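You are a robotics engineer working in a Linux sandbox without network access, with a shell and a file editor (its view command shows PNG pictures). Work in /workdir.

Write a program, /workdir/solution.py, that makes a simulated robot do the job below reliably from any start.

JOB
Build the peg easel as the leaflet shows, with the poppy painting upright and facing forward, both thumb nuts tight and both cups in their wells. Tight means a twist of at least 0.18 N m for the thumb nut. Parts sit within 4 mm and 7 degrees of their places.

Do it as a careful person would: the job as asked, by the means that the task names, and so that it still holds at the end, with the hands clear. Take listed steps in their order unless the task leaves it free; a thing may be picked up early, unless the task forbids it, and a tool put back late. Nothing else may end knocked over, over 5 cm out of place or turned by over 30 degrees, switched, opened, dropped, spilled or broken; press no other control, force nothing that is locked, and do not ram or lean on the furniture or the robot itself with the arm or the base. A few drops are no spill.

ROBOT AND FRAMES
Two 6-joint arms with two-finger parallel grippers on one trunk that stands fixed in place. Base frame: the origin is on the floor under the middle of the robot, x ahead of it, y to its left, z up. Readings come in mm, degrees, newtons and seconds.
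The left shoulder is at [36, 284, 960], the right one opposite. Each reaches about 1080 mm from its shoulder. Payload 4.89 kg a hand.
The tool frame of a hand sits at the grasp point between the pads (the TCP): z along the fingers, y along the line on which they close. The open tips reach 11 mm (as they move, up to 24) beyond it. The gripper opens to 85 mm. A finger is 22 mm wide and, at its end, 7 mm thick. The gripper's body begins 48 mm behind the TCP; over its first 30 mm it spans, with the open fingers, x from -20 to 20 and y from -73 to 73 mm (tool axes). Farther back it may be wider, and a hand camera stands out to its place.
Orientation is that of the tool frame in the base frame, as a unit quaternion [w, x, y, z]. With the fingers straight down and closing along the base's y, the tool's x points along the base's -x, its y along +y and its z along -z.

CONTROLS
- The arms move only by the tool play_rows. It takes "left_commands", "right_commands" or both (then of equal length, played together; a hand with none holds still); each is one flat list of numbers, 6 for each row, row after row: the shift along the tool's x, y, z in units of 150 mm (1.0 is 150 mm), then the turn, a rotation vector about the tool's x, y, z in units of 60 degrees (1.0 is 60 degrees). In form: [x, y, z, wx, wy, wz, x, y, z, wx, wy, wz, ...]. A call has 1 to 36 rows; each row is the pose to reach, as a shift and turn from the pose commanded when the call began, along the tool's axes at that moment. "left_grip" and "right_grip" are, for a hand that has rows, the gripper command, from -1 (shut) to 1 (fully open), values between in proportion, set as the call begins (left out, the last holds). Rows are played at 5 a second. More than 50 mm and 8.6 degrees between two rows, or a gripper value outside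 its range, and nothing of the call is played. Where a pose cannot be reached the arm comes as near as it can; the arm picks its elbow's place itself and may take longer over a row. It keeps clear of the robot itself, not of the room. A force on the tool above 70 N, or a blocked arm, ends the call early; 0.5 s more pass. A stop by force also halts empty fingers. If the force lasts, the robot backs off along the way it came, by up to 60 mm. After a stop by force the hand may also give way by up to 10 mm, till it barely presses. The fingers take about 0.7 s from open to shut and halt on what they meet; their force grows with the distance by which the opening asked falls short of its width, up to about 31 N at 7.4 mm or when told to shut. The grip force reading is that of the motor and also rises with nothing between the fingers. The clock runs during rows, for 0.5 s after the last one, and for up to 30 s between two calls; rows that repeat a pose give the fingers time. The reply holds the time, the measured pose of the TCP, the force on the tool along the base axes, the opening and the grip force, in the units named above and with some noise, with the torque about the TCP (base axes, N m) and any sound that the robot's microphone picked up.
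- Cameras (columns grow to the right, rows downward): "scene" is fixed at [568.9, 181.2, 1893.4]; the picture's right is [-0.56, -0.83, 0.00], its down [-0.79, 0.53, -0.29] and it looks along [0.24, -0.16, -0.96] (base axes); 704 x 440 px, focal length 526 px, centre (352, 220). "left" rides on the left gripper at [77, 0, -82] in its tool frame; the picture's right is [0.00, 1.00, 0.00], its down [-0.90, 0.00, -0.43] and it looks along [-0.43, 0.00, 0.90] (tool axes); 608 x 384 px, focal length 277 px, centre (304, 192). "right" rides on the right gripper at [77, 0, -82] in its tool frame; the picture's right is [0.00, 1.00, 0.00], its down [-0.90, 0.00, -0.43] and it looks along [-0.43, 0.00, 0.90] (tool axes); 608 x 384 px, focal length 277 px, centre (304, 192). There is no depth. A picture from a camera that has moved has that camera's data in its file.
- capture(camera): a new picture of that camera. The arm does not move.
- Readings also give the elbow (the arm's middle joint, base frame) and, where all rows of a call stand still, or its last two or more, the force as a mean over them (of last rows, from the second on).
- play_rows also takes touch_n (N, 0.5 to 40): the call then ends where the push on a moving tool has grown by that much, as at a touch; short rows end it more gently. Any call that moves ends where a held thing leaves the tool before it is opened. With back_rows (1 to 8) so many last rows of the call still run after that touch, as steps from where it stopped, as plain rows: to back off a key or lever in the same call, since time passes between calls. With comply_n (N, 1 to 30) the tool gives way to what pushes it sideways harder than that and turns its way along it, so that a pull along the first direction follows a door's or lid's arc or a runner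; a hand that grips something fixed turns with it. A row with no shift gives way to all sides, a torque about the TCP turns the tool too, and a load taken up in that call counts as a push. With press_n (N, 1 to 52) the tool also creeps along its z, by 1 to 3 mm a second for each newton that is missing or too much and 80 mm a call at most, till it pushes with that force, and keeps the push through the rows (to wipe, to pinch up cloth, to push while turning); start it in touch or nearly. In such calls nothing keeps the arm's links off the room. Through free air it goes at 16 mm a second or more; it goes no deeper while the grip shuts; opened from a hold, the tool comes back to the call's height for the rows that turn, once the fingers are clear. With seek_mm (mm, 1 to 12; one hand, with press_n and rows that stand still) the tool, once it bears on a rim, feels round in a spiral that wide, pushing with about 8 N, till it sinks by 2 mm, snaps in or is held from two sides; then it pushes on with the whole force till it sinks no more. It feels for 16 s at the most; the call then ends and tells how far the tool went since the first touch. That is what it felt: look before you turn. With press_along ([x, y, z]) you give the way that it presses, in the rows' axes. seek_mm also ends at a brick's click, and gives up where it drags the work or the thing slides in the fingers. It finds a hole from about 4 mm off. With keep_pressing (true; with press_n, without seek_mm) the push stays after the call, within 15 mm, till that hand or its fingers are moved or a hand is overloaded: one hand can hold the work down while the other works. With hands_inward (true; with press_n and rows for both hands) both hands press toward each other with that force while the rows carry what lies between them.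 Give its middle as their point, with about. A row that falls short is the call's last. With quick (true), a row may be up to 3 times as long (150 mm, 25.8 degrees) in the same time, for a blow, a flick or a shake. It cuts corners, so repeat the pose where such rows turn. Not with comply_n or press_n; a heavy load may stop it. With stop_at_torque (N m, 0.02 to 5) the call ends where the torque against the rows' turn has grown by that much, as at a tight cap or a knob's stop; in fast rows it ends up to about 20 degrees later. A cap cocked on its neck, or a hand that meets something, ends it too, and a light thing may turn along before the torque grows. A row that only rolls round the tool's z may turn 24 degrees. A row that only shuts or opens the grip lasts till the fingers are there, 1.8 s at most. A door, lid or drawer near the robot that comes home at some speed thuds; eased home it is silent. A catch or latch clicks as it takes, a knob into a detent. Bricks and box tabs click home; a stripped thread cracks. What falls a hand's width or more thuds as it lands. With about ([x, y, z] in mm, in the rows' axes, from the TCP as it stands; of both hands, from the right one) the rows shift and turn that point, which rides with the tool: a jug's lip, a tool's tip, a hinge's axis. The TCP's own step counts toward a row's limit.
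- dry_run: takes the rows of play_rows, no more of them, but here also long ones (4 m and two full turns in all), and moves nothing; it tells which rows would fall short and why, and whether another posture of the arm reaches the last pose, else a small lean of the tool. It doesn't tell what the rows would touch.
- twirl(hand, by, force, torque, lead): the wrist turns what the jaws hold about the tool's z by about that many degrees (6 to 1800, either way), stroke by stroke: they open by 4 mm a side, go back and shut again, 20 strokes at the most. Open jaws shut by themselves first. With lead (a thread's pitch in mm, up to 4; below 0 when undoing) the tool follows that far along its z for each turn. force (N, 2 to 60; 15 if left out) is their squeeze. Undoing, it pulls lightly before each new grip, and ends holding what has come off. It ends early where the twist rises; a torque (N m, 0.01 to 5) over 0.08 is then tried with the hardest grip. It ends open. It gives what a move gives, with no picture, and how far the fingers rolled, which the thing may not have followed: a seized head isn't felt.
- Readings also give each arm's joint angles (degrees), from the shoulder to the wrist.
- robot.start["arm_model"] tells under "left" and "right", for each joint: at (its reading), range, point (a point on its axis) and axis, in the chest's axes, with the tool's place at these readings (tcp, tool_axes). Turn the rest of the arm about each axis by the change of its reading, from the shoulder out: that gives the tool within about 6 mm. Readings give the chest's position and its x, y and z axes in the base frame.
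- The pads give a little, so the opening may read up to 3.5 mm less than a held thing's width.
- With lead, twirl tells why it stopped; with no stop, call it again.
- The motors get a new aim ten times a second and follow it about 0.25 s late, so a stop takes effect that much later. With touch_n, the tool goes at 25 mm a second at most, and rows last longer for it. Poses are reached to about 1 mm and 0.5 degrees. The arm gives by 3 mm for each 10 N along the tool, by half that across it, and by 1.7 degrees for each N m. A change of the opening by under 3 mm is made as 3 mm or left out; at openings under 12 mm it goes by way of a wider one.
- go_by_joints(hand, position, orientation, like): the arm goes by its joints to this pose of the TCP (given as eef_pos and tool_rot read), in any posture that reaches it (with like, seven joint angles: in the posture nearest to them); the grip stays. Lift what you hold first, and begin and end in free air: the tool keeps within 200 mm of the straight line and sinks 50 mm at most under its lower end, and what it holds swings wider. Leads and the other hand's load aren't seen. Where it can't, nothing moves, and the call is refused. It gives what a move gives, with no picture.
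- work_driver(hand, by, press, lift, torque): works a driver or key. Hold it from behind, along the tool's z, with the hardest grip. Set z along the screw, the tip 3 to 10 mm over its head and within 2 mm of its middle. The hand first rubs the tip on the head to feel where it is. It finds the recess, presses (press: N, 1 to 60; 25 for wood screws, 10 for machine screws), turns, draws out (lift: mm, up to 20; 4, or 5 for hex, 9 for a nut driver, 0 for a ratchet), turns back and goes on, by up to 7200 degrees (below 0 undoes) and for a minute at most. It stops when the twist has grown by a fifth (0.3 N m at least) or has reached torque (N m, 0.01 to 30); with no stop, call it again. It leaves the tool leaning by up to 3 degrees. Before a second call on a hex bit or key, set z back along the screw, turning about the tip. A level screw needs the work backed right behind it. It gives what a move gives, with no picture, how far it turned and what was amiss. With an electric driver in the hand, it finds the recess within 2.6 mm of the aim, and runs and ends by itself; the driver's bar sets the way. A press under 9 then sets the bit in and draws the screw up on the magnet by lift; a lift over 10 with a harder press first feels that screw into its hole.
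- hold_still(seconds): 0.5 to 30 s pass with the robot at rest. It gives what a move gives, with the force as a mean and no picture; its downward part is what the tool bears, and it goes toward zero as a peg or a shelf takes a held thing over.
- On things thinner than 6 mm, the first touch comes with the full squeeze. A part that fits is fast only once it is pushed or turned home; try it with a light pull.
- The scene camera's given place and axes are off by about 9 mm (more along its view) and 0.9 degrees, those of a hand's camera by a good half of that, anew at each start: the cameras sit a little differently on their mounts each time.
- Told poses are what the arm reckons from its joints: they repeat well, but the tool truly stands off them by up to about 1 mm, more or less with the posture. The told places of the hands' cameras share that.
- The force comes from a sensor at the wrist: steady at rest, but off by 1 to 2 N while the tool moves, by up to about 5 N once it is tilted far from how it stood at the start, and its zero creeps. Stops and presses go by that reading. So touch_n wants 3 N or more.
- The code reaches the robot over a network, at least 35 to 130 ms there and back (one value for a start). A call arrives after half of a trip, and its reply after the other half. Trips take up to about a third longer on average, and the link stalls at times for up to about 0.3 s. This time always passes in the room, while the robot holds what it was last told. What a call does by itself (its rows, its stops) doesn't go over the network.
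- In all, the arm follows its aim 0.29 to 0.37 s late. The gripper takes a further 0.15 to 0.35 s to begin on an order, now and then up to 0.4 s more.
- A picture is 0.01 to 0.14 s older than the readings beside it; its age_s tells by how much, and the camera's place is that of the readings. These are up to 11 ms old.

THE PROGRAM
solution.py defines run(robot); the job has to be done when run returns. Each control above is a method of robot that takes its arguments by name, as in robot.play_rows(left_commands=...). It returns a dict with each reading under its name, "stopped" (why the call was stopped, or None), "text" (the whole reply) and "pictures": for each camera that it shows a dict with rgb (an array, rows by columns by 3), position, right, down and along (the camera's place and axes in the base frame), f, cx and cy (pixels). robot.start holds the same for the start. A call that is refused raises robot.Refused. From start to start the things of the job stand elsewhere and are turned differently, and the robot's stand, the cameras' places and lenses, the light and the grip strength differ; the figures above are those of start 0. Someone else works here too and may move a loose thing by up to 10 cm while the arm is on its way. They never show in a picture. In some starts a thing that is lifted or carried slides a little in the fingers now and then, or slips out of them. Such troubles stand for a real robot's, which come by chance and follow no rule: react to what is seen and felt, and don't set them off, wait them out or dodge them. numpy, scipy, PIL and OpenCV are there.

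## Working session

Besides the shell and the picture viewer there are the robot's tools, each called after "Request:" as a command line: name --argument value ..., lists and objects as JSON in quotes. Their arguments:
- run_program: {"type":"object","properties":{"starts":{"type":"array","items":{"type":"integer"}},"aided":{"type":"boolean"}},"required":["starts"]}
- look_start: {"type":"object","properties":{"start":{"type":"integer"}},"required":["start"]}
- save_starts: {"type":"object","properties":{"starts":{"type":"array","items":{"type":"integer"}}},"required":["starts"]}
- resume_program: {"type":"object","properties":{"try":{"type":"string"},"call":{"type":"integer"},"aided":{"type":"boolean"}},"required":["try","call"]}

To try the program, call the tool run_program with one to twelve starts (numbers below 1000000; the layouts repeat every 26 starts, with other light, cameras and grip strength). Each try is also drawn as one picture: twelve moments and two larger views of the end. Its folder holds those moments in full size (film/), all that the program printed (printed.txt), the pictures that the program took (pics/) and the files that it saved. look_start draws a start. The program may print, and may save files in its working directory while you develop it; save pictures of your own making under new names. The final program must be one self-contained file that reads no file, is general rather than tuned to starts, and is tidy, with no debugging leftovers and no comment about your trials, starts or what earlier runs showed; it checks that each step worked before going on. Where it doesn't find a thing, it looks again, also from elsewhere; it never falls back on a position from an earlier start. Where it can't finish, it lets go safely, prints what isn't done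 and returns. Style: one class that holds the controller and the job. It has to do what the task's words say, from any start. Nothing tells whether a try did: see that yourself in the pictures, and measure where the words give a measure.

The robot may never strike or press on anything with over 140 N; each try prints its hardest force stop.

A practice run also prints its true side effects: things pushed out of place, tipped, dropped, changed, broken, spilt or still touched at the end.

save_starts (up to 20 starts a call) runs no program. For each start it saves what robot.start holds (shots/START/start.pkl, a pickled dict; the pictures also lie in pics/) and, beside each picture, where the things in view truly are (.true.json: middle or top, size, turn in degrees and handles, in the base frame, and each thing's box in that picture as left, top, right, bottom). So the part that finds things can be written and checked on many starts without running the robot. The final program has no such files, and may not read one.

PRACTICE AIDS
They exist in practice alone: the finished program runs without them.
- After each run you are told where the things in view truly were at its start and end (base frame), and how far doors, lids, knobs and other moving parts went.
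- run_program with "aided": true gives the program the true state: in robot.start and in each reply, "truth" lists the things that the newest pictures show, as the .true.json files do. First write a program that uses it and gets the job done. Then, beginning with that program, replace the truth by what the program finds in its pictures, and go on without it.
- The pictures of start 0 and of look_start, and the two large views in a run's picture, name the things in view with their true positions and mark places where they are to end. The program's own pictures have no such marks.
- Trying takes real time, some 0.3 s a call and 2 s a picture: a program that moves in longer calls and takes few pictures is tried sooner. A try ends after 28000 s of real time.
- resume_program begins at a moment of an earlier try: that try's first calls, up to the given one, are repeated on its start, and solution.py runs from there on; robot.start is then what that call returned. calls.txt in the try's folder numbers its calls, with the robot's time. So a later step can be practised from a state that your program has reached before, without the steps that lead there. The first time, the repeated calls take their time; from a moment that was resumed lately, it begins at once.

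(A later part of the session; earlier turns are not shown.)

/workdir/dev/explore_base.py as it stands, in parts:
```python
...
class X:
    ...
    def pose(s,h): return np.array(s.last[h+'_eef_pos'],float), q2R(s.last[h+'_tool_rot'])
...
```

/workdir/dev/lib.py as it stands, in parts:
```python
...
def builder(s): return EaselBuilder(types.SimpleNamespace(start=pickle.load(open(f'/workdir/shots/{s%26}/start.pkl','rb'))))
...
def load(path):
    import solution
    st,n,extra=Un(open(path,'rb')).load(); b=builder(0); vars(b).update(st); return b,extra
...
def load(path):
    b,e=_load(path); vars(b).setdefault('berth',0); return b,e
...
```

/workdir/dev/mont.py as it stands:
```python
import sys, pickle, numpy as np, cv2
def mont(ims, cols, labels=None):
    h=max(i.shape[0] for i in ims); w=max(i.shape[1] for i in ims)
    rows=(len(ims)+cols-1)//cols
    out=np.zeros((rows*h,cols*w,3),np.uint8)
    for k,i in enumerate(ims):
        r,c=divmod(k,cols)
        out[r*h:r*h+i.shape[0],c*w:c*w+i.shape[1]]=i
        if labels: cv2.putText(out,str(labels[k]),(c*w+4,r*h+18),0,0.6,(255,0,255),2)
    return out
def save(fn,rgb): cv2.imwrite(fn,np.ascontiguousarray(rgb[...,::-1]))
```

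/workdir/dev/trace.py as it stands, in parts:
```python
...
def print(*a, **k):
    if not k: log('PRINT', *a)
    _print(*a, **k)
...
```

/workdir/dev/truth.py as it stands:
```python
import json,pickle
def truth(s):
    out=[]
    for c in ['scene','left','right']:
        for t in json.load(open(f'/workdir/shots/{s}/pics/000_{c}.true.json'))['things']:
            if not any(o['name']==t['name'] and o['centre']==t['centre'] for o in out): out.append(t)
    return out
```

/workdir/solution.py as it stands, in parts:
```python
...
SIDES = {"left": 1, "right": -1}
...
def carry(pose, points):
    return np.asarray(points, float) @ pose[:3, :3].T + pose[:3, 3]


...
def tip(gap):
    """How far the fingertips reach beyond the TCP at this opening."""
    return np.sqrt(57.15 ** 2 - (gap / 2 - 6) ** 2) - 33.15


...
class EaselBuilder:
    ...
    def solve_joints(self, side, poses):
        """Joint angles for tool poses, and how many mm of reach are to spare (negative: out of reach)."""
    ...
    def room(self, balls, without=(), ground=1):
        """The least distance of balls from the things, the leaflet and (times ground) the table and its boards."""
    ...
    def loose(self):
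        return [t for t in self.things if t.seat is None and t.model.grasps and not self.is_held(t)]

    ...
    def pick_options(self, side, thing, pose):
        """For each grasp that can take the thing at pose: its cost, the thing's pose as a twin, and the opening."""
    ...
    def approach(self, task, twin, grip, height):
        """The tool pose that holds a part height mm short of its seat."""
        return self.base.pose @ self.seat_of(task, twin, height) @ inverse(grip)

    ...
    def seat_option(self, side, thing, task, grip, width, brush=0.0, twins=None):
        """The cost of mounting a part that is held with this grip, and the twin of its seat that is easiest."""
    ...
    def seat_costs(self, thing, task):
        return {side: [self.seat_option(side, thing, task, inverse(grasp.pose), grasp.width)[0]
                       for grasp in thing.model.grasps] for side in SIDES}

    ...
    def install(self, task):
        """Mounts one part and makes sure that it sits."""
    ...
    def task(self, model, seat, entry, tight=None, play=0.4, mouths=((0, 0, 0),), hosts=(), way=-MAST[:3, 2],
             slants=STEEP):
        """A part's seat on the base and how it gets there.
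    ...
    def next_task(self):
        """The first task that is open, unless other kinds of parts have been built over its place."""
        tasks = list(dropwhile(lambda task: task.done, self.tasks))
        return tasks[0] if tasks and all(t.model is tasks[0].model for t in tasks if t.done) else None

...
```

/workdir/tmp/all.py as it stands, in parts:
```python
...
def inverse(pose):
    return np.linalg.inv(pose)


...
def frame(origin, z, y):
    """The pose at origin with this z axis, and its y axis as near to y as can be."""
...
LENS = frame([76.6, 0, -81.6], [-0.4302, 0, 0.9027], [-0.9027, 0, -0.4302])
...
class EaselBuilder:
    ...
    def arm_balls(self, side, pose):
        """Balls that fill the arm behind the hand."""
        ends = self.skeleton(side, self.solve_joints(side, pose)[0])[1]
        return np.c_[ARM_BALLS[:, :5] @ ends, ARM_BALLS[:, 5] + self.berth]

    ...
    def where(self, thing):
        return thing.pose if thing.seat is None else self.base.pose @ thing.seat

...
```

```bash
cd /workdir; cat > tmp/lean2.py <<'E'
exec(open('/workdir/dev/lib.py').read())
import os,re
b=builder(5030)
for run in sorted(glob.glob('runs/08[34]_start*')):
    near=None
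    for c in sorted(glob.glob(run+'/c*_stock.pkl')): near=load(c)[0].table.near
    s=json.load(open(run+'/pics/000_scene.json'))
    out=[]
    for f in sorted(glob.glob(run+'/pics/*t.json')):
        n,side=os.path.basename(f)[:-5].split('_'); q=json.load(open(f)); T=frame(q['position'],q['along'],q['down'])@inverse(LENS)
        A=b.arm_balls(side,T); h=A[:,2]-740
        k=np.argmin(h-A[:,3]); out.append((round(float(h[k]-A[k,3]),1),int(n),side[0],int(A[k,0]),int(k)))
    out.sort(); print(os.path.basename(run),near,out[:4])
E
python tmp/lean2.py
```

```text
083_start5012 None [(-24.4, 733, 'l', 387, 19), (-18.8, 498, 'l', 341, 19), (18.7, 191, 'r', 522, 19), (18.8, 195, 'r', 522, 19)]
083_start5013 None [(-66.4, 798, 'l', 436, 19), (-64.9, 764, 'l', 436, 19), (-22.5, 825, 'l', 382, 19), (-21.5, 553, 'l', 385, 19)]
083_start5014 None [(-115.9, 1237, 'r', 383, 19), (-66.9, 738, 'l', 388, 19), (-63.6, 1248, 'l', 387, 19), (-29.3, 1233, 'r', 412, 19)]
083_start5015 None [(-27.9, 826, 'r', 385, 19), (14.0, 151, 'r', 527, 19), (14.2, 155, 'r', 527, 19), (14.2, 159, 'r', 527, 19)]
083_start5016 None [(12.0, 247, 'r', 544, 19), (24.4, 278, 'r', 557, 19), (34.3, 826, 'r', 459, 19), (40.8, 476, 'l', 501, 19)]
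083_start5017 None [(22.6, 178, 'r', 517, 19), (22.6, 181, 'r', 517, 19), (22.6, 184, 'r', 517, 19), (60.0, 135, 'l', 494, 19)]
083_start5018 None [(-66.5, 886, 'r', 435, 19), (-65.9, 717, 'l', 431, 19), (-28.9, 743, 'l', 385, 19), (21.9, 287, 'r', 557, 19)]
083_start5019 None [(-28.0, 728, 'l', 386, 19), (34.0, 495, 'l', 403, 19), (34.1, 490, 'l', 403, 19), (34.1, 498, 'l', 403, 19)]
083_start5020 None [(17.2, 845, 'r', 400, 19), (32.6, 487, 'l', 401, 19), (32.6, 491, 'l', 401, 19), (32.6, 494, 'l', 401, 19)]
083_start5021 None [(-30.6, 951, 'r', 392, 19), (-29.0, 988, 'r', 390, 19), (11.9, 880, 'r', 404, 19), (12.1, 884, 'r', 404, 19)]
083_start5022 None [(-18.3, 526, 'l', 383, 19), (34.8, 509, 'l', 404, 19), (34.9, 513, 'l', 404, 19), (34.9, 517, 'l', 404, 19)]
083_start5023 None [(-116.4, 909, 'r', 384, 19), (-68.1, 733, 'l', 389, 19), (-30.5, 878, 'r', 395, 19), (-29.9, 905, 'r', 413, 19)]
084_start5024 None [(-68.2, 781, 'l', 388, 19), (-34.5, 812, 'l', 396, 19), (-28.4, 807, 'l', 497, 19), (-26.4, 803, 'r', 447, 19)]
084_start5025 None [(-64.3, 916, 'r', 427, 19), (-29.6, 947, 'r', 421, 19), (-28.0, 944, 'r', 550, 19), (25.6, 1015, 'l', 440, 19)]
084_start5026 None [(13.5, 1233, 'r', 406, 19), (13.6, 1237, 'r', 406, 19), (13.6, 1241, 'r', 406, 19), (30.9, 251, 'l', 513, 19)]
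084_start5027 None [(-114.0, 1046, 'r', 385, 19), (-66.3, 1065, 'l', 390, 19), (-65.0, 836, 'l', 390, 19), (-39.5, 1093, 'l', 345, 19)]
084_start5028 None [(42.9, 180, 'l', 533, 19), (49.9, 717, 'l', 521, 19), (50.2, 395, 'l', 523, 19), (50.3, 856, 'r', 520, 19)]
084_start5029 None [(5.2, 311, 'r', 415, 19), (22.5, 194, 'r', 517, 19), (22.7, 199, 'r', 517, 19), (22.7, 202, 'r', 517, 19)]
084_start5030 None [(-65.6, 865, 'l', 460, 19), (-63.2, 1017, 'r', 479, 19), (-43.3, 229, 'l', 582, 19), (-34.8, 224, 'l', 582, 19)]
084_start5031 None [(-41.2, 922, 'r', 398, 19), (-31.7, 920, 'r', 380, 19), (-30.7, 889, 'r', 385, 19), (-28.3, 741, 'l', 395, 19)]
084_start5032 None [(-65.5, 738, 'l', 430, 19), (-3.3, 766, 'l', 315, 19), (3.4, 351, 'l', 558, 19), (5.1, 332, 'l', 552, 19)]
084_start5033 None [(33.0, 506, 'l', 402, 19), (33.0, 510, 'l', 402, 19), (33.0, 513, 'l', 402, 19), (40.0, 729, 'r', 398, 19)]
084_start5034 None [(-102.8, 119, 'r', 537, 19), (-102.5, 123, 'r', 537, 19), (-102.5, 127, 'r', 537, 19), (-102.5, 132, 'r', 537, 19)]
084_start5035 None [(12.8, 709, 'r', 408, 19), (17.8, 236, 'r', 493, 19), (27.3, 153, 'r', 505, 19), (27.3, 160, 'r', 505, 19)]
```

```bash
cd /workdir; sed -n 1910,2040p solution.py; grep -n "def install" -r src; grep -n "def draw_back" -A22 solution.py; grep -n "def put_away" -A32 solution.py
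```

```text
    # ------------------------------------------------------------ mounting

    def fit_easel(self, pictures, part=None):
        """Fits the base, its uprights and a held or just mounted part to pictures; the first one sets the frame."""
        base = self.base
        base.pose = frame(np.r_[base.pose[:2, 3], self.table.height], UP, base.pose[:3, 1] * [1, 1, 0])
        unknowns = [self.freedom(base, [3, 3, 0.7, 0.2, 0.2, 1.5]), *self.drifts(pictures)]
        for upright in self.all_of(UPRIGHT):
            if upright.seat is not None and upright is not part:
                upright.seat = upright.meant
                unknowns.append(self.freedom(upright, [0.1, 0.1, 0.4, 0.3, 0.4, 0.3],
                                             upright.seat @ shift(z=SOCKET_DEPTH / 2)))
        if part:
            is_held = part.seat is None
            unknowns.append(self.grip_freedom(part, pictures) if is_held else self.freedom(part, [1, 1, 3, 1, 1, 1]))
        self.fit(pictures, unknowns, (5, 3, 2, 1.5, 1.2))

    def find_easel(self, pictures):
        """Fits the easel to pictures, also where it has slid a little."""
        self.fit_easel(pictures)
        if self.agreement(pictures, self.base)[0] < 0.55:
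            self.fit(pictures, [self.freedom(self.base, [8, 8, 0.1, 0.1, 0.1, 4])], (4, 3, 2), slack=14)
            self.fit_easel(pictures)

    def check_easel(self, pictures):
        share, points = self.agreement(pictures, self.base)
        if points > 40 and share < 0.55:
            raise Setback("the easel is not where it was")

    def observe(self, side, earlier=(), afresh=True):
        """Looks with both hands at the easel and at the part in the hand of side."""
        self.check_hold(side)
        thing = self.held[side]
        pictures = [self.capture(side), self.capture(OTHER[side])]
        if self.in_sight(pictures[1], self.cloud(thing), thing).mean() < 0.05:
            pictures.pop()
        pictures += earlier
        if afresh:
            self.find_easel(pictures)
            self.fit_grip(side, pictures[:1] if thing.model is CUP else pictures)
        self.fit_easel(pictures, thing)
        self.check_easel(pictures)
        return pictures

    def watch(self, side, task, earlier=()):
        """Brings the free hand's camera to where it sees a held part meet its place; tells whether it could."""
        thing, other = self.held[side], OTHER[side]
        height = min(task.tight + 4, self.height_left(side, task))
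        coming = [self.approach(task, task.twin, thing.grip, h) for h in (height, max(height - 25, 0))]
        points = np.vstack([carry(coming[0] @ thing.grip, ring(15, 8)[0] + mouth - depth * UP)
                            for mouth in task.mouths for depth in task.depths])
        eyes = [carry(self.aim[side], LENS[:3, 3])] + [picture.told[:3, 3] for picture in earlier]
        thing.pose = coming[0] @ thing.grip
        pose = self.vantage(other, points, 160 + 30 * len(task.mouths), task.slants, eyes, coming=coming)
        thing.pose = self.aim[side] @ thing.grip
        if pose is not None:
            self.travel(other, pose, gap=85)
        return pose is not None

    def way(self, task):
        return self.base.pose[:3, :3] @ task.way

    def offsets(self, task, pose):
        """How far a part at pose is from its seat along its way, and how its mouths stand off that way."""
        off = carry(pose, task.mouths) - carry(self.base.pose @ self.seat_of(task, task.twin), task.mouths)
        heights = -off @ self.way(task)
        return heights.mean(), off + np.outer(heights, self.way(task))

    def height_left(self, side, task):
        return self.offsets(task, self.aim[side] @ self.held[side].grip)[0]

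    def skew(self, side, task):
        """By how much one mouth of a held part is ahead of the other."""
        return np.ptp(carry(self.aim[side] @ self.held[side].grip, task.mouths) @ self.way(task))

    def is_inside(self, side, task):
        return self.height_left(side, task) + max(self.skew(side, task) / 2 - 1.5, 0) < task.tight - 3.5

    def run_up(self, side, task, height):
        """The joints lag a little behind their aims, so a part always arrives the way that it is to go on."""
        poses = [self.approach(task, task.twin, self.held[side].grip, height + h) for h in (8, 8, 6, 4, 2, 0)]
        self.line(side, poses[0], step=10)
        self.play(side, poses)

    def align(self, side, task):
        """Lines a held part up just short of where it fits tightly, by what the cameras show of both."""
        thing = self.held[side]
        self.watch(side, task)
        earlier = self.observe(side)[1:]
        if task.entry > task.tight:
            self.line(side, self.approach(task, task.twin, thing.grip, task.entry + 12), step=10)
        for attempt in range(1, 6):
            self.run_up(side, task, task.tight + 4)
            if attempt == 1 and not self.watch(side, task, earlier):
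                earlier = []
            self.observe(side, earlier, afresh=attempt == 1)
            misses = self.offsets(task, thing.pose)[1]
            miss = max(length(misses.mean(0)), 0.5 * length(misses).max())
            turned = apart(self.base.pose @ self.seat_of(task, task.twin), thing.pose)[1]
            if miss < task.play + 0.1 * attempt and turned < 0.7 + 0.1 * attempt:
                break

    def advance(self, side, task, height, force, step=3):
        """Moves a held part on along its way till it is height mm short of its seat or meets this force."""
        thing, free = self.held[side], self.force(side)
        aside = self.offsets(task, self.aim[side] @ thing.grip)[1].mean(0)
        goal = shift(*aside) @ self.approach(task, task.twin, thing.grip, height)
        if not self.line(side, goal, step=step, touch_n=force):
            self.ease(side, free)
        self.check_hold(side)

    def press(self, side, task, force, **options):
        along, free = self.aim[side][:3, :3].T @ self.way(task), self.force(side)
        self.play(side, [self.aim[side]] * 4, press_n=force, press_along=along.tolist(), **options)
        self.ease(side, free)
        self.check_hold(side)

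    def withdraw(self, side, task):
        """Draws a held part off the easel, the way it came."""
        height, misses = self.offsets(task, self.aim[side] @ self.held[side].grip)
        height -= self.skew(side, task) / 2
        if height < task.entry + 12 and length(misses).max() < 30:
            self.line(side, shift(*self.way(task) * (height - task.entry - 14)) @ self.aim[side], step=6)

    def dab(self, side, task):
        """Tries a small part on its place with light touches, ever farther round its aim; tells whether it went in."""
        thing = self.held[side]
        bottom = self.stop_short(task, thing.grip, thing.width) - 3
        across = frame(np.zeros(3), self.way(task), [0, 1, 0])
        for k in range(20):
            aside = shift(*carry(across @ turn("z", 137.5 * k), [0.45 * np.sqrt(k), 0, 0]))
src/75_mount.py:304:    def install(self, task):
1790:    def draw_back(self, side, opening):
1791-        """Opens the fingers and draws them back."""
1792-        self.held[side] = None
1793-        if self.gap(side) < opening - 3:
1794-            self.play(side, [self.aim[side]] * 5, min(opening, 85))
1795-        if apart(self.tool(side), self.aim[side])[0] > 1.5:
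1796-            self.aim[side] = self.tool(side)
1797-        for back in (50, 30):
1798-            if self.solve_joints(side, self.aim[side] @ shift(z=-back))[1] > 0:
1799-                self.line(side, self.aim[side] @ shift(z=-back), step=12)
1800-                break
1801-
1802-    def set_down(self, side, place):
1803-        """Lowers what a hand holds onto place till it touches, and lets go."""
1804-        thing = self.held[side]
1805-        self.line(side, shift(z=6) @ place @ inverse(thing.grip), step=12)
1806-        self.line(side, shift(z=-3) @ place @ inverse(thing.grip), step=2, touch_n=4)
1807-        self.draw_back(side, thing.width + 12)
1808-        thing.pose = place
1809-
1810-    def move_base(self, goal):
1811-        """Lifts the base a little and carries it to goal, in two goes if it is far; tells whether there was a way."""
1812-        base = self.base
1850:    def put_away(self, side):
1851-        """Lays what a hand holds at a free place: as it lies best, or else as it hangs."""
1852-        thing = self.held[side]
1853-        model = thing.model
1854-        for rest in (model.rests[0], resting(DOWN @ thing.grip, model.cloud, model.middle)):
1855-            places = self.free_places(thing, rest, thing.pose[1, 3])[:100]
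1856-            for place, twin in product(places, model.twins[::3] if model.round else model.twins):
1857-                tool = place @ twin @ inverse(thing.grip)
1858-                path = [tool, tool @ shift(z=-50), shift(z=40) @ tool]
1859-                if tool[2, 2] < -0.5 and self.strain(side, path, thing.width + 12, [thing]) < np.inf:
1860-                    return self.lay_down(side, place @ twin)
1861-        raise Setback(f"there is no place to lay the {model.name}")
1862-
1863-    def drag(self, thing):
1864-        """Draws a thing that no grasp can take to where there is more room."""
1865-        plan = self.choose_drag(thing)
1866-        if plan is None:
1867-            raise Setback(f"no grasp can take the {thing.model.name}")
1868-        side, tool = plan.side, plan.tool
1869-        self.park_other(side)
1870-        self.travel(side, tool @ shift(z=-50), gap=plan.gap)
1871-        self.line(side, shift(z=10) @ tool)
1872-        if self.line(side, shift(z=-5) @ tool, step=2, touch_n=3):
1873-            shares = np.linspace(0, 1, int(length(plan.move) / 3))
1874-            rows = [shift(*share * plan.move) @ self.aim[side] for share in shares]
1875-            self.play(side, rows, press_n=4, press_along=(-tool[2, :3]).tolist())
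1876-            thing.pose = shift(*plan.move) @ thing.pose
1877-        self.line(side, shift(z=10) @ self.aim[side], step=5)
1878-        self.line(side, self.aim[side] @ shift(z=-40))
1879-
1880-    def fetch(self, task):
1881-        """Takes a part for task in a grasp that can mount it, and gives the hand.
1882-
```

```bash
cd /workdir; cat > tmp/lean2.py <<'E'
exec(open('/workdir/dev/lib.py').read())
import os,re
b=builder(5030); n_runs=0
for run in sorted(glob.glob('runs/07*_start*')+glob.glob('runs/08[0-4]_start*')):
    near=None; st=int(run.split('start')[1])
    for c in sorted(glob.glob(run+'/c*_stock.pkl')):
        try: near=load(c)[0].table.near
        except Exception as e: pass
    bo=[q['centre'][0] for q in truth(st%26) if 'board' in q['name']]
    guess=np.mean(bo)-213 if bo else 700
    fs=sorted(glob.glob(run+'/pics/*t.json'))
    if len(fs)<100: continue
    n_runs+=1; out=[]; edge=near or guess
    for f in fs:
        n,side=os.path.basename(f)[:-5].split('_'); q=json.load(open(f)); T=frame(q['position'],q['along'],q['down'])@inverse(LENS)
        A=b.arm_balls(side,T); h=A[:,2]-740; bf=np.maximum(edge-A[:,0],0); d=np.where(bf>0,np.hypot(np.maximum(h,0),bf),h)-A[:,3]
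        k=np.argmin(d); out.append((round(float(d[k]),1),int(n),side[0],int(k)))
    out.sort(); print(os.path.basename(run),near and round(near),round(guess),out[:3])
print(n_runs)
E
python tmp/lean2.py
```

```text
078_start2031 610 598 [(56.7, 917, 'r', 15), (64.7, 154, 'r', 19), (64.9, 158, 'r', 19)]
078_start2032 659 649 [(75.3, 184, 'l', 15), (79.4, 178, 'l', 15), (86.0, 845, 'l', 15)]
078_start2033 610 597 [(48.3, 762, 'l', 15), (56.8, 716, 'r', 15), (58.1, 894, 'r', 15)]
078_start2034 610 597 [(64.7, 161, 'r', 19), (65.0, 165, 'r', 19), (65.0, 168, 'r', 19)]
078_start2035 662 700 [(66.6, 268, 'r', 15), (78.3, 884, 'l', 15), (83.8, 221, 'l', 15)]
078_start2036 610 587 [(38.4, 373, 'l', 15), (55.2, 751, 'l', 15), (68.8, 365, 'l', 15)]
078_start2037 610 588 [(51.7, 772, 'l', 15), (54.5, 913, 'r', 15), (73.6, 175, 'r', 19)]
078_start2038 660 648 [(41.7, 842, 'l', 15), (80.0, 109, 'l', 15), (86.1, 234, 'l', 15)]
078_start2039 610 700 [(39.0, 344, 'l', 19), (64.5, 297, 'r', 15), (64.9, 154, 'r', 19)]
078_start2040 709 708 [(11.4, 183, 'l', 15), (20.4, 180, 'l', 15), (22.0, 176, 'l', 15)]
078_start2041 612 593 [(42.9, 156, 'r', 15), (42.9, 159, 'r', 15), (42.9, 162, 'r', 15)]
078_start2042 660 700 [(64.4, 373, 'l', 15), (71.4, 219, 'l', 15), (81.4, 314, 'l', 15)]
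079_start2039 610 700 [(59.6, 865, 'r', 15), (63.7, 305, 'r', 15), (64.8, 174, 'r', 19)]
079_start2043 612 606 [(58.7, 1259, 'r', 15), (62.0, 1135, 'l', 19), (72.4, 886, 'l', 19)]
079_start2044 710 713 [(7.6, 292, 'l', 15), (23.3, 289, 'l', 15), (32.2, 286, 'l', 15)]
079_start2045 610 597 [(26.0, 461, 'l', 19), (70.2, 164, 'l', 15), (73.9, 150, 'r', 19)]
079_start2046 709 700 [(36.3, 168, 'l', 15), (46.4, 165, 'l', 15), (52.1, 114, 'l', 15)]
079_start2047 660 647 [(63.0, 742, 'l', 15), (73.0, 120, 'l', 15), (95.5, 115, 'l', 15)]
079_start2048 610 597 [(56.5, 187, 'r', 15), (56.6, 191, 'r', 15), (56.6, 194, 'r', 15)]
079_start2049 661 654 [(60.5, 207, 'r', 19), (62.2, 686, 'l', 15), (91.7, 1076, 'l', 15)]
079_start2050 611 590 [(49.4, 786, 'l', 15), (57.8, 982, 'r', 15), (75.1, 613, 'l', 15)]
079_start2051 611 597 [(44.9, 186, 'r', 15), (45.0, 190, 'r', 15), (45.0, 194, 'r', 15)]
079_start2052 662 646 [(66.8, 286, 'r', 15), (70.6, 115, 'l', 15), (96.2, 1033, 'r', 19)]
079_start2053 609 600 [(56.7, 1281, 'r', 15), (57.0, 992, 'r', 15), (57.2, 1028, 'r', 15)]
080_start2054 662 646 [(50.2, 1142, 'r', 18), (53.7, 949, 'l', 15), (77.1, 1213, 'l', 15)]
080_start2055 611 599 [(56.9, 766, 'l', 15), (64.2, 180, 'l', 15), (76.5, 749, 'l', 19)]
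080_start2056 610 597 [(87.5, 161, 'l', 15), (89.5, 156, 'r', 18), (89.5, 159, 'r', 18)]
080_start2057 611 598 [(59.7, 851, 'r', 15), (66.2, 156, 'r', 19), (66.5, 160, 'r', 19)]
080_start2058 660 649 [(59.6, 855, 'r', 15), (86.2, 117, 'l', 15), (87.6, 171, 'l', 15)]
080_start2059 610 597 [(58.1, 904, 'r', 15), (59.8, 755, 'l', 15), (69.7, 935, 'r', 15)]
081_start2054 662 646 [(36.8, 1042, 'l', 15), (40.3, 859, 'l', 15), (40.3, 1472, 'l', 15)]
081_start2056 610 597 [(26.0, 296, 'l', 19), (60.5, 1017, 'r', 15), (76.1, 919, 'r', 15)]
081_start2060 610 597 [(159.9, 499, 'r', 19), (160.3, 713, 'r', 19), (160.4, 105, 'r', 19)]
081_start2061 662 700 [(47.2, 853, 'r', 15), (59.3, 825, 'r', 15), (68.1, 257, 'r', 15)]
081_start2062 610 587 [(74.7, 854, 'l', 19), (78.5, 353, 'l', 15), (81.4, 864, 'r', 15)]
081_start2063 610 588 [(47.9, 781, 'l', 15), (75.6, 166, 'r', 19), (75.6, 170, 'r', 19)]
081_start2064 661 648 [(80.3, 107, 'l', 15), (80.6, 156, 'l', 15), (86.9, 174, 'l', 18)]
081_start2065 610 700 [(57.9, 989, 'r', 15), (64.1, 274, 'r', 15), (65.2, 162, 'r', 19)]
081_start2066 709 708 [(41.8, 117, 'l', 15), (45.1, 213, 'l', 15), (61.3, 112, 'l', 15)]
081_start2067 613 593 [(33.3, 957, 'r', 15), (38.6, 1091, 'l', 15), (44.4, 148, 'r', 15)]
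081_start2068 661 700 [(57.3, 382, 'l', 15), (61.7, 364, 'l', 15), (69.7, 216, 'l', 15)]
081_start2069 610 606 [(68.6, 310, 'l', 19), (76.3, 307, 'l', 19), (77.0, 837, 'l', 15)]
083_start5012 None 597 [(47.5, 191, 'r', 19), (47.6, 195, 'r', 19), (47.6, 199, 'r', 19)]
083_start5013 None 654 [(53.0, 798, 'l', 15), (54.3, 764, 'l', 15), (67.1, 915, 'r', 15)]
083_start5014 None 590 [(27.9, 738, 'l', 15), (30.1, 1248, 'l', 15), (42.7, 1207, 'r', 15)]
083_start5015 None 597 [(39.7, 151, 'r', 15), (39.8, 155, 'r', 15), (39.8, 159, 'r', 15)]
083_start5016 None 646 [(61.2, 278, 'r', 19), (63.3, 247, 'r', 19), (91.2, 116, 'l', 15)]
083_start5017 None 600 [(56.3, 178, 'r', 19), (56.3, 181, 'r', 19), (56.3, 184, 'r', 19)]
083_start5018 None 646 [(42.3, 886, 'r', 15), (49.5, 717, 'l', 15), (58.5, 287, 'r', 15)]
083_start5019 None 599 [(48.1, 728, 'l', 15), (70.1, 709, 'l', 19), (73.1, 850, 'l', 15)]
083_start5020 None 597 [(72.1, 845, 'r', 15), (72.4, 715, 'l', 19), (72.5, 836, 'l', 19)]
083_start5021 None 598 [(43.6, 951, 'r', 15), (45.6, 988, 'r', 15), (54.9, 155, 'r', 19)]
083_start5022 None 649 [(73.3, 211, 'l', 15), (79.9, 206, 'l', 15), (83.0, 155, 'l', 15)]
083_start5023 None 597 [(33.5, 733, 'l', 15), (42.9, 878, 'r', 15), (56.5, 909, 'r', 15)]
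084_start5024 None 597 [(22.9, 807, 'l', 15), (38.7, 781, 'l', 15), (57.0, 254, 'l', 15)]
084_start5025 None 700 [(77.4, 944, 'r', 15), (88.2, 302, 'r', 15), (92.9, 152, 'l', 15)]
084_start5026 None 587 [(53.1, 251, 'l', 15), (62.3, 248, 'l', 19), (64.0, 241, 'l', 19)]
084_start5027 None 588 [(23.8, 386, 'l', 19), (24.3, 1065, 'l', 15), (24.6, 836, 'l', 15)]
084_start5028 None 648 [(66.9, 180, 'l', 15), (80.1, 244, 'l', 15), (86.9, 125, 'l', 15)]
084_start5029 None 700 [(114.2, 151, 'l', 15), (124.1, 147, 'l', 15), (127.8, 314, 'r', 15)]
084_start5030 None 708 [(-8.5, 229, 'l', 15), (-1.9, 224, 'l', 15), (7.3, 220, 'l', 15)]
084_start5031 None 593 [(22.6, 916, 'r', 15), (35.4, 163, 'r', 19), (35.5, 160, 'r', 19)]
084_start5032 None 700 [(86.8, 351, 'l', 15), (92.3, 332, 'l', 15), (96.4, 244, 'l', 15)]
084_start5033 None 606 [(76.4, 841, 'l', 19), (76.9, 722, 'l', 15), (79.8, 257, 'l', 15)]
084_start5034 None 713 [(5.7, 354, 'l', 15), (19.7, 357, 'l', 15), (27.1, 351, 'l', 15)]
084_start5035 None 597 [(60.9, 104, 'l', 15), (65.3, 153, 'r', 19), (65.3, 157, 'r', 19)]
66
```

```bash
cd /workdir; sed -n 1880,1909p solution.py; grep -n "def choose_hands" -A25 solution.py; grep -n "UPRIGHT" solution.py | sed -n 1,8p; sed -n 345,362p solution.py; for r in 078_start2040 079_start2044; do ls runs/$r/c*install.pkl | head -3; grep -n -A32 "install upright" runs/$r/log.txt | cut -c1-210 | grep -v "fit base" | head -64; done
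```

```text
    def fetch(self, task):
        """Takes a part for task in a grasp that can mount it, and gives the hand.

        If need be the part is first laid down anew, or drawn to another place where grasps keep failing.
        """
        for _ in range(6):
            things = [t for t in self.loose() if t.model is task.model]
            costs = self.seat_costs(things[0], task)
            plans = [self.choose(t, t.pose, costs) for t in things]
            thing, plan = min(zip(things, plans), key=lambda pair: pair[1].cost if pair[1] else np.inf)
            pictures = self.inspect(thing, plan.side if plan else self.free_hand(thing))
            if self.lies_flat(thing) and thing.pose[2, 1] < 0:
                raise Setback("the painting lies face up, and no grasp can take it")
            if thing.tries > 2 and thing.model is not PAINTING:
                thing.tries = 0
                self.drag(thing)
                continue
            costs = self.seat_costs(thing, task)
            plan = self.choose(thing, thing.pose, costs)
            if plan:
                self.take(thing, plan, pictures)
                return plan.side
            plan = self.choose_detour(thing, costs)
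            if plan:
                self.take(thing, plan, pictures)
                self.lay_down(plan.side, plan.place)
            else:
                self.drag(thing)
        raise Setback(f"the {task.model.name} cannot be brought into a fit grasp")

2254:    def choose_hands(self, task, options, gap, spots, rolls):
2255-        """The best option (side, grip, cost) for a hand at a mounted part, with the other one's grasp on the ledge."""
2256-        plans = []
2257-        for side, grip, cost in options:
2258-            tool = self.approach(task, EYE, grip, 0)
2259-            cost += self.strain(side, [tool @ shift(z=-back) for back in (6, 25, 55)], gap, [task.part], 2)
2260-            bodies = [self.body(side, tool @ twist([0, 0, z, 0, 0, roll]), gap) for roll in rolls for z in (0, -55)]
2261-            for spot, tilt in product(spots, (45, 53, 61)) if cost < np.inf else ():
2262-                for grasp in pinch([spot, 0, 5], tilt * np.sign(spot), 54):
2263-                    path = [self.ledge_pose() @ grasp.pose @ shift(z=-back) for back in (0, 30, 60)]
2264-                    room = min(self.between(body, self.other_arm(side, pose)) for body in bodies for pose in path[::2])
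2265-                    if room > 12:
2266-                        strain = self.strain(OTHER[side], path, LEDGE_OPENING, self.all_of(LEDGE)) + 40 / room
2267-                        plans.append(Record(cost=cost + strain - tilt / 30, side=side, grip=grip, gap=gap,
2268-                                            end=np.sign(spot), grasp=grasp))
2269-        plan = min((plan for plan in plans if plan.cost < np.inf), key=lambda plan: plan.cost, default=None)
2270-        if plan is None:
2271-            raise Setback(f"the hands cannot reach the {task.model.name} and the ledge at once")
2272-        return plan
2273-
2274-    def reach_in(self, side, goal):
2275-        self.line(side, goal @ shift(z=-22))
2276-        if self.line(side, goal, step=5, touch_n=6) and apart(self.tool(side), goal)[0] > 2.5:
2277-            raise Setback("the fingers met something at the easel")
2278-
2279-    @contextmanager
335:UPRIGHT_DEPTH, PEG_HEAD = 16.0, 17.4
355:UPRIGHT = shape(
387:STOCK = [(BASE, 1), (BOARD, 2), (LEDGE, 1), (HOLDER, 1), (PAINTING, 1), (UPRIGHT, 2), (RAIL, 1), (BLOCK, 1),
392:UPRIGHT.grasps = pinches(frame([0, -8, 0], [0, -1, 0], [-1, 0, 0]), 20, 13.5,
394:UPRIGHT.grasps += pinches(frame([10, 0, 0], [1, 0, 0], [0, -1, 0]), 16, 16,
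1581:        hosts = [t for t in self.all_of(UPRIGHT) if t.seat is not None and np.sign(t.seat[0, 3]) in task.hosts]
1584:        top = UPRIGHT.cloud[UPRIGHT.cloud[:, 2] > 170]
1917:        for upright in self.all_of(UPRIGHT):
STEEP, LEVEL = (45, 60, 72), (65, 80, 90)
ALL_ROUND = [turn("z", a) for a in range(0, 360, 15)]
ON_END = [turn("y", 90), turn("y", -90)]

BASE = shape(
    "base",
    [box((-110, -19, -44.5), (110, 19, 0), MAST), box((-110, -102.5, 16), (110, -54.5, 30))]
    + [box((x - 10.6, -102, 0), (x + 10.6, 102, 16)) for x in (-89.8, 89.8)],
    holes=[square_hole(MAST @ shift(x), 20.7, 16.6) for x in (-60, 60)]
    + [round_hole(shift(x, -78.5, 30), 34.6) for x in (-45, 45)])
UPRIGHT = shape(
    "upright", [box((-10, -8, 0), (10, 8, 240))], [rod(240, 270, 2.5)],
    [round_hole(turn("x", 90 * s) @ shift(0, 56 * s, 8), 7) for s in (1, -1)],
    rests=[turn("x", -90), turn("y", 90)], lays=[turn("y", 90)], twins=[EYE, turn("z", 180)])
LEDGE = shape(
    "ledge", [box((-110, -27, 0), (110, 27, 20)), box((-110, -27, 20), (110, -17.5, 29))],
    holes=[square_hole(shift(x, 11, z) @ turn("x", a), 20.7, 16.6) for x in (-60, 60) for z, a in ((20, 0), (0, 180))],
    rests=[EYE, turn("x", 169), turn("x", 90), turn("x", -90)], lays=ON_END)
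runs/078_start2040/c0078_install.pkl
runs/078_start2040/c0122_install.pkl
runs/078_start2040/c0163_install.pkl
14:[78] === install upright t 193.3 real 368
15-[83] inspect left upright [926.88 101.14 751.86] yaw -87.5 tilt 90.0 like 0.9 2
16-[83] grasp left upright cost 6.2 open 34 tip [ 0.    3.97 79.06] z [ 0.    0.99 -0.14] x [ 0.   -0.14 -0.99] 
17-[87]   last look upright [0.98 0.93 0.87] points 121
18-[89]     l  {'touch_n': 6} pos [874.4  99.8 772.4] F [ 0.2  0.  -0.2] T [-0.02  0.04  0.01] gap 34.0  
19-[90]     l  {'left_grip': -1.0} pos [874.3  99.8 772.6] F [0.1 0.2 0.9] T [ 0.02  0.25 -0.01] gap 19.9  
20-[92]   grip like 0.95 change [ 0.54 -0.63 -0.28 -0.04  0.23  0.28]
21-[97]   grip like 0.93 change [ 0.01 -0.11 -0.58  0.   -0.28  0.03]
22-[101]   grip2 like 0.85 change [ 0.01  0.01 -0.41 -0.2   0.43 -0.02]
24-[107]   grip2 like 0.77 change [ 0.89  0.1  -1.62 -0.66  0.27  0.11]
27-[111]   aligned [-0.55 -0.06 -0.4  -0.03  0.11 -0.08]
28-[112]     l  {'touch_n': 5} pos [ 841.4 -213.4  873.9] F [-0.7 -1.2  1.7] T [0.08 0.27 0.2 ] gap 19.9  
29-[112]   left 30.1
30-[114]   grip2 like 0.86 change [ 0.23 -0.   -0.59 -0.42 -0.21 -0.01]
32-[114]   entered True 29.9
33-[115]     l  {'touch_n': 6} pos [ 834.6 -213.4  845. ] F [ 0.8 -1.4  2.5] T [0.04 0.19 0.17] gap 19.9 stopped in row 11 (left hand): TOUCH 
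34-[115]   left 0.6
37-[122] EXAMINED upright like 0.68 height -1.9 miss [0.4] lean 0.3 HOME
38-[122]     TRUE easel upright [864.0, -214.0, 892.0] -90.0 12 on mast [ 59.7   0.4 134.8]
39-[122]     TRUE easel upright [929.0, 46.0, 754.0] -87.0 90 on mast [-200.6   93.2   14.5]
40:[122] === install upright t 276.1 real 458
41-[128] inspect left upright [928.8   47.3  754.52] yaw -87.5 tilt 90.0 like 0.87 2
42-[128] grasp left upright cost 6.2 open 34 tip [ 0.   5.5 80. ] z [0. 1. 0.] x [-0. -0.  1.] 
43-[131]   last look upright [0.97 0.97 0.89] points 103
44-[133]     l  {'touch_n': 6} pos [873.7  44.6 771.7] F [-0.2  0.   0. ] T [-0.02 -0.02  0.  ] gap 34.4  
45-[134]     l  {'left_grip': -1.0} pos [873.7  44.6 771.6] F [-1.7  0.2  2.6] T [-0.03  0.07  0.01] gap 19.9  
46-[136]   grip like 0.96 change [-0.62 -0.54  0.41 -0.05 -0.19  0.36]
47-[139]   grip like 0.9 change [-0.35 -0.08  1.13  0.01 -3.67 -0.11]
48-[143]   grip2 like 0.85 change [-0.49 -0.01  0.37  0.28  0.58  0.  ]
50-[149]   grip2 like 0.83 change [ 0.52  0.03 -0.7  -0.15  0.08  0.05]
53-[153]   aligned [-0.38  0.03  0.19  0.   -0.04  0.06]
54-[154]     l  {'touch_n': 5} pos [839.5 -93.5 870.8] F [-0.1 -0.9  1.9] T [0.06 0.34 0.14] gap 19.9  
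55-[154]   left 29.1
56-[156]   grip2 like 0.88 change [-1.27  0.16  1.54 -0.49 -0.49 -0.04]
58-[156]   entered True 28.8
59-[157]     l  {'touch_n': 6} pos [832.8 -93.2 842.7] F [ 0.5 -1.9  3.5] T [0.04 0.34 0.27] gap 19.9 stopped in row 11 (left hand): TOUCH 
60-[157]   left -0.2
63-[163] EXAMINED upright like 0.88 height -0.2 miss [0.5] lean 0.1 HOME
64-[163]     TRUE easel upright [864.0, -213.0, 892.0] -90.0 12 on mast [ 61.8  -1.  135.3]
65-[163]     TRUE easel upright [864.0, -93.0, 892.0] -90.0 12 on mast [-58.2  -0.8 135.3]
66-[163] === install peg t 348.1 real 543
67-[172] inspect left peg [920.83 219.95 754.11] yaw -68.1 tilt 90.2 like 0.85 3
68-[172] grasp left peg cost 5.7 open 30 tip [0.31 0.   3.5 ] z [-0.82  0.   -0.57] x [-0.57  0.    0.82] 
69-[176]   last look peg [0.79 0.84 0.8  0.79] points 51
70-[178]     l  {'touch_n': 6} pos [899.2 223.2 773.9] F [-0.4 -1.2  0.7] T [0.12 0.06 0.07] gap 30.0  
71-[179]     l  {'left_grip': -1.0} pos [899.2 223.3 774. ] F [-0.5 -1.   1. ] T [0.11 0.05 0.07] gap 16.1  
72-[181]   grip like 0.66 change [ 0.08 -0.45  0.08  0.24 -0.04 -0.08]
runs/079_start2044/c0052_install.pkl
runs/079_start2044/c0096_install.pkl
runs/079_start2044/c0151_install.pkl
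13:[52] === install upright t 124.5 real 338
14-[57] inspect left upright [912.65 105.54 753.73] yaw -90.0 tilt 89.9 like 0.89 2
15-[57] grasp left upright cost 3.5 open 34 tip [ 0.    3.97 79.06] z [ 0.    0.99 -0.14] x [ 0.   -0.14 -0.99] 
16-[64]   last look upright [0.97 0.91 0.84] points 121
17-[66]     l  {'touch_n': 6} pos [860.1 105.5 774.4] F [0.2 0.7 0.6] T [-0.09  0.04  0.04] gap 33.8  
18-[67]     l  {'left_grip': -1.0} pos [860.1 105.4 774.6] F [0.1 1.2 1.1] T [-0.12  0.05  0.06] gap 20.1  
19-[69]   grip like 0.95 change [-0.32  0.01  0.76 -0.03 -0.79 -0.17]
20-[72]   grip like 0.92 change [-0.18  0.    0.3  -0.04 -0.08  0.04]
21-[76]   grip2 like 0.9 change [-0.17 -0.04 -0.04 -0.53  0.66  0.02]
23-[82]   grip2 like 0.89 change [ 0.7   0.13 -1.52 -0.41 -0.07 -0.09]
25-[82]   aligned [-0.   -0.39 -0.66 -0.27 -0.09  0.17]
26-[83]     l  {'touch_n': 5} pos [ 839.1 -203.3  878.3] F [ 1.   0.2 -0.1] T [ 0.   -0.08 -0.04] gap 20.1 stopped in row 7 (left hand): TOUCH 
27-[83]   left 34.2
28-[85]   grip2 like 0.88 change [-0.53  0.11 -0.61 -0.14 -0.16 -0.01]
30-[86]     l  {'press_n': 8, 'press_along': [0.99, 0.0, 0.15]} pos [ 838.2 -203.9  871.7] F [0.3 1.1 0.5] T [-0.03  0.09 -0.13] gap 20.1  
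31-[88]   grip2 like 0.88 change [ 0.01  0.02 -0.13 -0.09  0.07  0.  ]
33-[88]   entered True 28.1
34-[89]     l  {'touch_n': 6} pos [ 831.8 -203.4  844.8] F [0.9 0.2 2.7] T [-0.04 -0.05 -0.05] gap 20.1 stopped in row 11 (left hand): TOUCH 
35-[89]   left 1.1
38-[96] EXAMINED upright like 0.73 height 0.5 miss [0.1] lean 0.1 HOME
39-[96]     TRUE easel upright [863.0, -204.0, 892.0] -90.0 12 on mast [ 59.6  -0.  135.6]
40-[96]     TRUE easel upright [913.0, 49.0, 754.0] -90.0 90 on mast [-193.6   76.4   10.7]
41:[96] === install upright t 210.6 real 423
42-[102] inspect left upright [912.63  49.78 754.07] yaw -90.0 tilt 90.1 like 0.88 2
43-[102] grasp left upright cost 3.5 open 34 tip [  0.    5.5 100. ] z [0. 1. 0.] x [ 0.  0. -1.] 
44-[106]   last look upright [0.96 0.94 0.88] points 148
45-[108]     l  {'touch_n': 6} pos [877.9  48.3 771.8] F [ 0.  -0.1 -0.2] T [ 0.02 -0.01  0.  ] gap 33.4  
46-[109]     l  {'left_grip': -1.0} pos [877.9  48.5 771.9] F [-0.7 -0.1 -0.4] T [ 0.01 -0.12  0.  ] gap 20.1  
47-[111]   grip like 0.95 change [ 0.07  0.2  -0.69  0.07 -0.51  0.12]
48-[114]   grip like 0.84 change [-0.75 -0.02  0.97  0.02 -0.35 -0.08]
49-[120]   grip2 like 0.85 change [ 0.45 -0.04 -0.17  0.17  0.35 -0.  ]
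51-[129]   grip2 like 0.8 change [-0.01  0.03 -0.44  0.15 -0.42 -0.12]
55-[137]   aligned [-0.15 -0.56  0.3  -0.4  -0.   -0.12]
56-[138]     l  {'touch_n': 5} pos [844.  -84.3 889.8] F [0.6 0.4 0. ] T [ 0.03 -0.02 -0.04] gap 20.1  
57-[138]   left 29.5
58-[140]   grip2 like 0.83 change [-0.19  0.01  0.42 -0.37  0.1   0.07]
60-[140]   entered True 29.2
61-[141]     l  {'touch_n': 6} pos [838.3 -84.2 861.7] F [ 0.8 -0.3  2.7] T [ 0.01 -0.03 -0.01] gap 20.1 stopped in row 11 (left hand): TOUCH 
62-[141]   left 0.9
65-[151] EXAMINED upright like 0.81 height -0.4 miss [0.1] lean 0.3 HOME
66-[151]     TRUE easel upright [863.0, -204.0, 892.0] -90.0 12 on mast [ 60.9   0.9 135.6]
67-[151]     TRUE easel upright [863.0, -84.0, 892.0] -90.0 12 on mast [-59.1   0.6 135.5]
68-[151] === install peg t 319.5 real 542
69-[158] inspect left peg [763.74 290.61 761.68] yaw -0.0 tilt 0.3 like 0.79 3
70-[158] grasp left peg cost 3.3 open 30 tip [0.  0.  3.5] z [-0.34  0.   -0.94] x [-0.94  0.    0.34] 
71-[162]   last look peg [0.78 0.79 0.76 0.73] points 36
72-[164]     l  {'touch_n': 6} pos [772.7 290.  790.9] F [-0.5 -0.1  0.1] T [-0.01 -0.04  0.01] gap 30.4  
73-[165]     l  {'left_grip': -1.0} pos [772.7 289.9 791. ] F [-0.4 -0.1  0.5] T [-0.01 -0.04  0.01] gap 15.6  
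```

```bash
cd /workdir; sed -n 390,397p solution.py; cat > tmp/lean3.py <<'E'
exec(open('/workdir/dev/lib.py').read())
for c in ('078_start2040/c0078','078_start2040/c0122','079_start2044/c0052','079_start2044/c0096')+tuple(f[5:-12] for r in ('079_start2046','081_start2066') for f in sorted(glob.glob(f'runs/{r}/c*install.pkl'))[:2]):
    b,_=load(f'runs/{c}_install.pkl'); task=b.next_task(); print(c,task.model.name,b.table, b.base.pose[:2,3])
    things=[t for t in b.loose() if t.model is task.model]; costs=b.seat_costs(things[0],task); rows=[]
    for ti,t in enumerate(things):
        for side in SIDES:
            for k,(cost,place,op) in b.pick_options(side,t,t.pose).items():
                if costs[side][k]<np.inf:
                    g=t.model.grasps[k]; grip=inverse(g.pose); tw=b.seat_option(side,t,task,grip,g.width)[1]
                    T=b.approach(task,tw,grip,0)
                    rows.append((round(cost+costs[side][k],1),ti,side[0],k,round(b.room(b.arm_balls(side,T),b.things),1),carry(g.pose,[0,0,tip(g.width)]).round().tolist(),g.pose[:3,2].round(2).tolist(),int(b.solve_joints(side,T)[0][5])))
    for r in sorted(rows)[:7]: print('   ',r)
E
python tmp/lean3.py
```

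```text
BASE.grasps = (pinches(MAST, 38, 30, {0: 0}, leaning(0, 15, 30))
               + pinches(shift(0, -78.5, 30), 48, 20, {0: 1}, leaning(0, 15, 30, 45)))
UPRIGHT.grasps = pinches(frame([0, -8, 0], [0, -1, 0], [-1, 0, 0]), 20, 13.5,
                         {65: 0, 80: 0.3, 100: 0.8, 120: 1.5}, leaning(0, 8, 18, 30, each=0.02))
UPRIGHT.grasps += pinches(frame([10, 0, 0], [1, 0, 0], [0, -1, 0]), 16, 16,
                          {80: 2, 110: 2.5}, leaning(0, 20, 40, each=0.02))
for end in (1, -1):
    LEDGE.grasps += pinches(shift(z=20), 54, 17.5, {95 * end: 0}, {end * t: 0.01 * t for t in (20, 30, 40)})
078_start2040/c0078 upright namespace(height=740.0, near=np.float64(709.150460719288), far=np.float64(1091.150460719288)) [ 828.13 -153.97]
    (np.float64(7.7), 1, 'l', 42, np.float64(31.5), [0.0, 6.0, 120.0], [0.0, 1.0, 0.0], 10)
    (np.float64(7.9), 1, 'l', 3, np.float64(24.0), [0.0, 4.0, 64.0], [0.0, 0.99, -0.14], -163)
    (np.float64(11.6), 1, 'l', 43, np.float64(31.5), [0.0, 6.0, 120.0], [0.0, 1.0, 0.0], -169)
078_start2040/c0122 upright namespace(height=740.0, near=np.float64(709.150460719288), far=np.float64(1091.150460719288)) [ 827.82 -154.78]
    (np.float64(6.2), 0, 'l', 15, np.float64(5.7), [0.0, 6.0, 80.0], [0.0, 1.0, 0.0], -171)
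079_start2044/c0052 upright namespace(height=740.0, near=np.float64(709.5011541472466), far=np.float64(1087.5011541472466)) [ 827.37 -142.55]
    (np.float64(3.5), 1, 'l', 16, np.float64(37.2), [0.0, 4.0, 79.0], [0.0, 0.99, -0.14], 15)
    (np.float64(5.4), 1, 'l', 42, np.float64(31.8), [0.0, 6.0, 120.0], [0.0, 1.0, 0.0], 9)
    (np.float64(6.8), 1, 'l', 17, np.float64(37.2), [0.0, 4.0, 79.0], [0.0, 0.99, -0.14], -164)
    (np.float64(7.3), 1, 'l', 3, np.float64(24.7), [0.0, 4.0, 64.0], [0.0, 0.99, -0.14], -164)
    (np.float64(7.8), 0, 'l', 3, np.float64(24.7), [0.0, 4.0, 64.0], [0.0, 0.99, -0.14], -164)
    (np.float64(9.8), 1, 'l', 43, np.float64(31.8), [0.0, 6.0, 120.0], [0.0, 1.0, 0.0], -170)
079_start2044/c0096 upright namespace(height=740.0, near=np.float64(709.5011541472466), far=np.float64(1087.5011541472466)) [ 827.7  -144.09]
    (np.float64(3.5), 0, 'l', 28, np.float64(20.3), [0.0, 6.0, 100.0], [0.0, 1.0, 0.0], 7)
    (np.float64(6.4), 0, 'l', 3, np.float64(31.4), [0.0, 4.0, 64.0], [0.0, 0.99, -0.14], -167)
079_start2046/c0051 upright namespace(height=740.0, near=np.float64(709.4512289522323), far=np.float64(1079.4512289522322)) [ 827.48 -154.35]
    (np.float64(3.8), 1, 'l', 16, np.float64(36.8), [0.0, 4.0, 79.0], [0.0, 0.99, -0.14], 16)
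    (np.float64(6.9), 1, 'l', 42, np.float64(31.5), [0.0, 6.0, 120.0], [0.0, 1.0, 0.0], 10)
    (np.float64(7.1), 1, 'l', 17, np.float64(36.8), [0.0, 4.0, 79.0], [0.0, 0.99, -0.14], -163)
    (np.float64(7.9), 1, 'l', 3, np.float64(24.1), [0.0, 4.0, 64.0], [0.0, 0.99, -0.14], -163)
    (np.float64(8.3), 0, 'l', 3, np.float64(24.1), [0.0, 4.0, 64.0], [0.0, 0.99, -0.14], -163)
    (np.float64(11.2), 1, 'l', 43, np.float64(31.5), [0.0, 6.0, 120.0], [0.0, 1.0, 0.0], -169)
079_start2046/c0102 upright namespace(height=740.0, near=np.float64(709.4512289522323), far=np.float64(1079.4512289522322)) [ 827.85 -154.66]
    (np.float64(3.5), 0, 'l', 28, np.float64(19.4), [0.0, 6.0, 100.0], [0.0, 1.0, 0.0], 7)
    (np.float64(6.4), 0, 'l', 3, np.float64(30.5), [0.0, 4.0, 64.0], [0.0, 0.99, -0.14], -167)
    (np.float64(6.7), 0, 'l', 15, np.float64(5.2), [0.0, 6.0, 80.0], [0.0, 1.0, 0.0], -172)
    (np.float64(6.7), 0, 'l', 29, np.float64(19.4), [0.0, 6.0, 100.0], [0.0, 1.0, 0.0], -172)
081_start2066/c0052 upright namespace(height=740.0, near=np.float64(709.2597505005003), far=np.float64(1091.2597505005003)) [ 827.99 -155.21]
    (np.float64(7.3), 1, 'l', 42, np.float64(31.6), [0.0, 6.0, 120.0], [0.0, 1.0, 0.0], 9)
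    (np.float64(7.6), 1, 'l', 3, np.float64(24.1), [0.0, 4.0, 64.0], [0.0, 0.99, -0.14], -163)
    (np.float64(11.3), 1, 'l', 43, np.float64(31.6), [0.0, 6.0, 120.0], [0.0, 1.0, 0.0], -170)
081_start2066/c0106 upright namespace(height=740.0, near=np.float64(709.2597505005003), far=np.float64(1091.2597505005003)) [ 827.56 -155.34]
```

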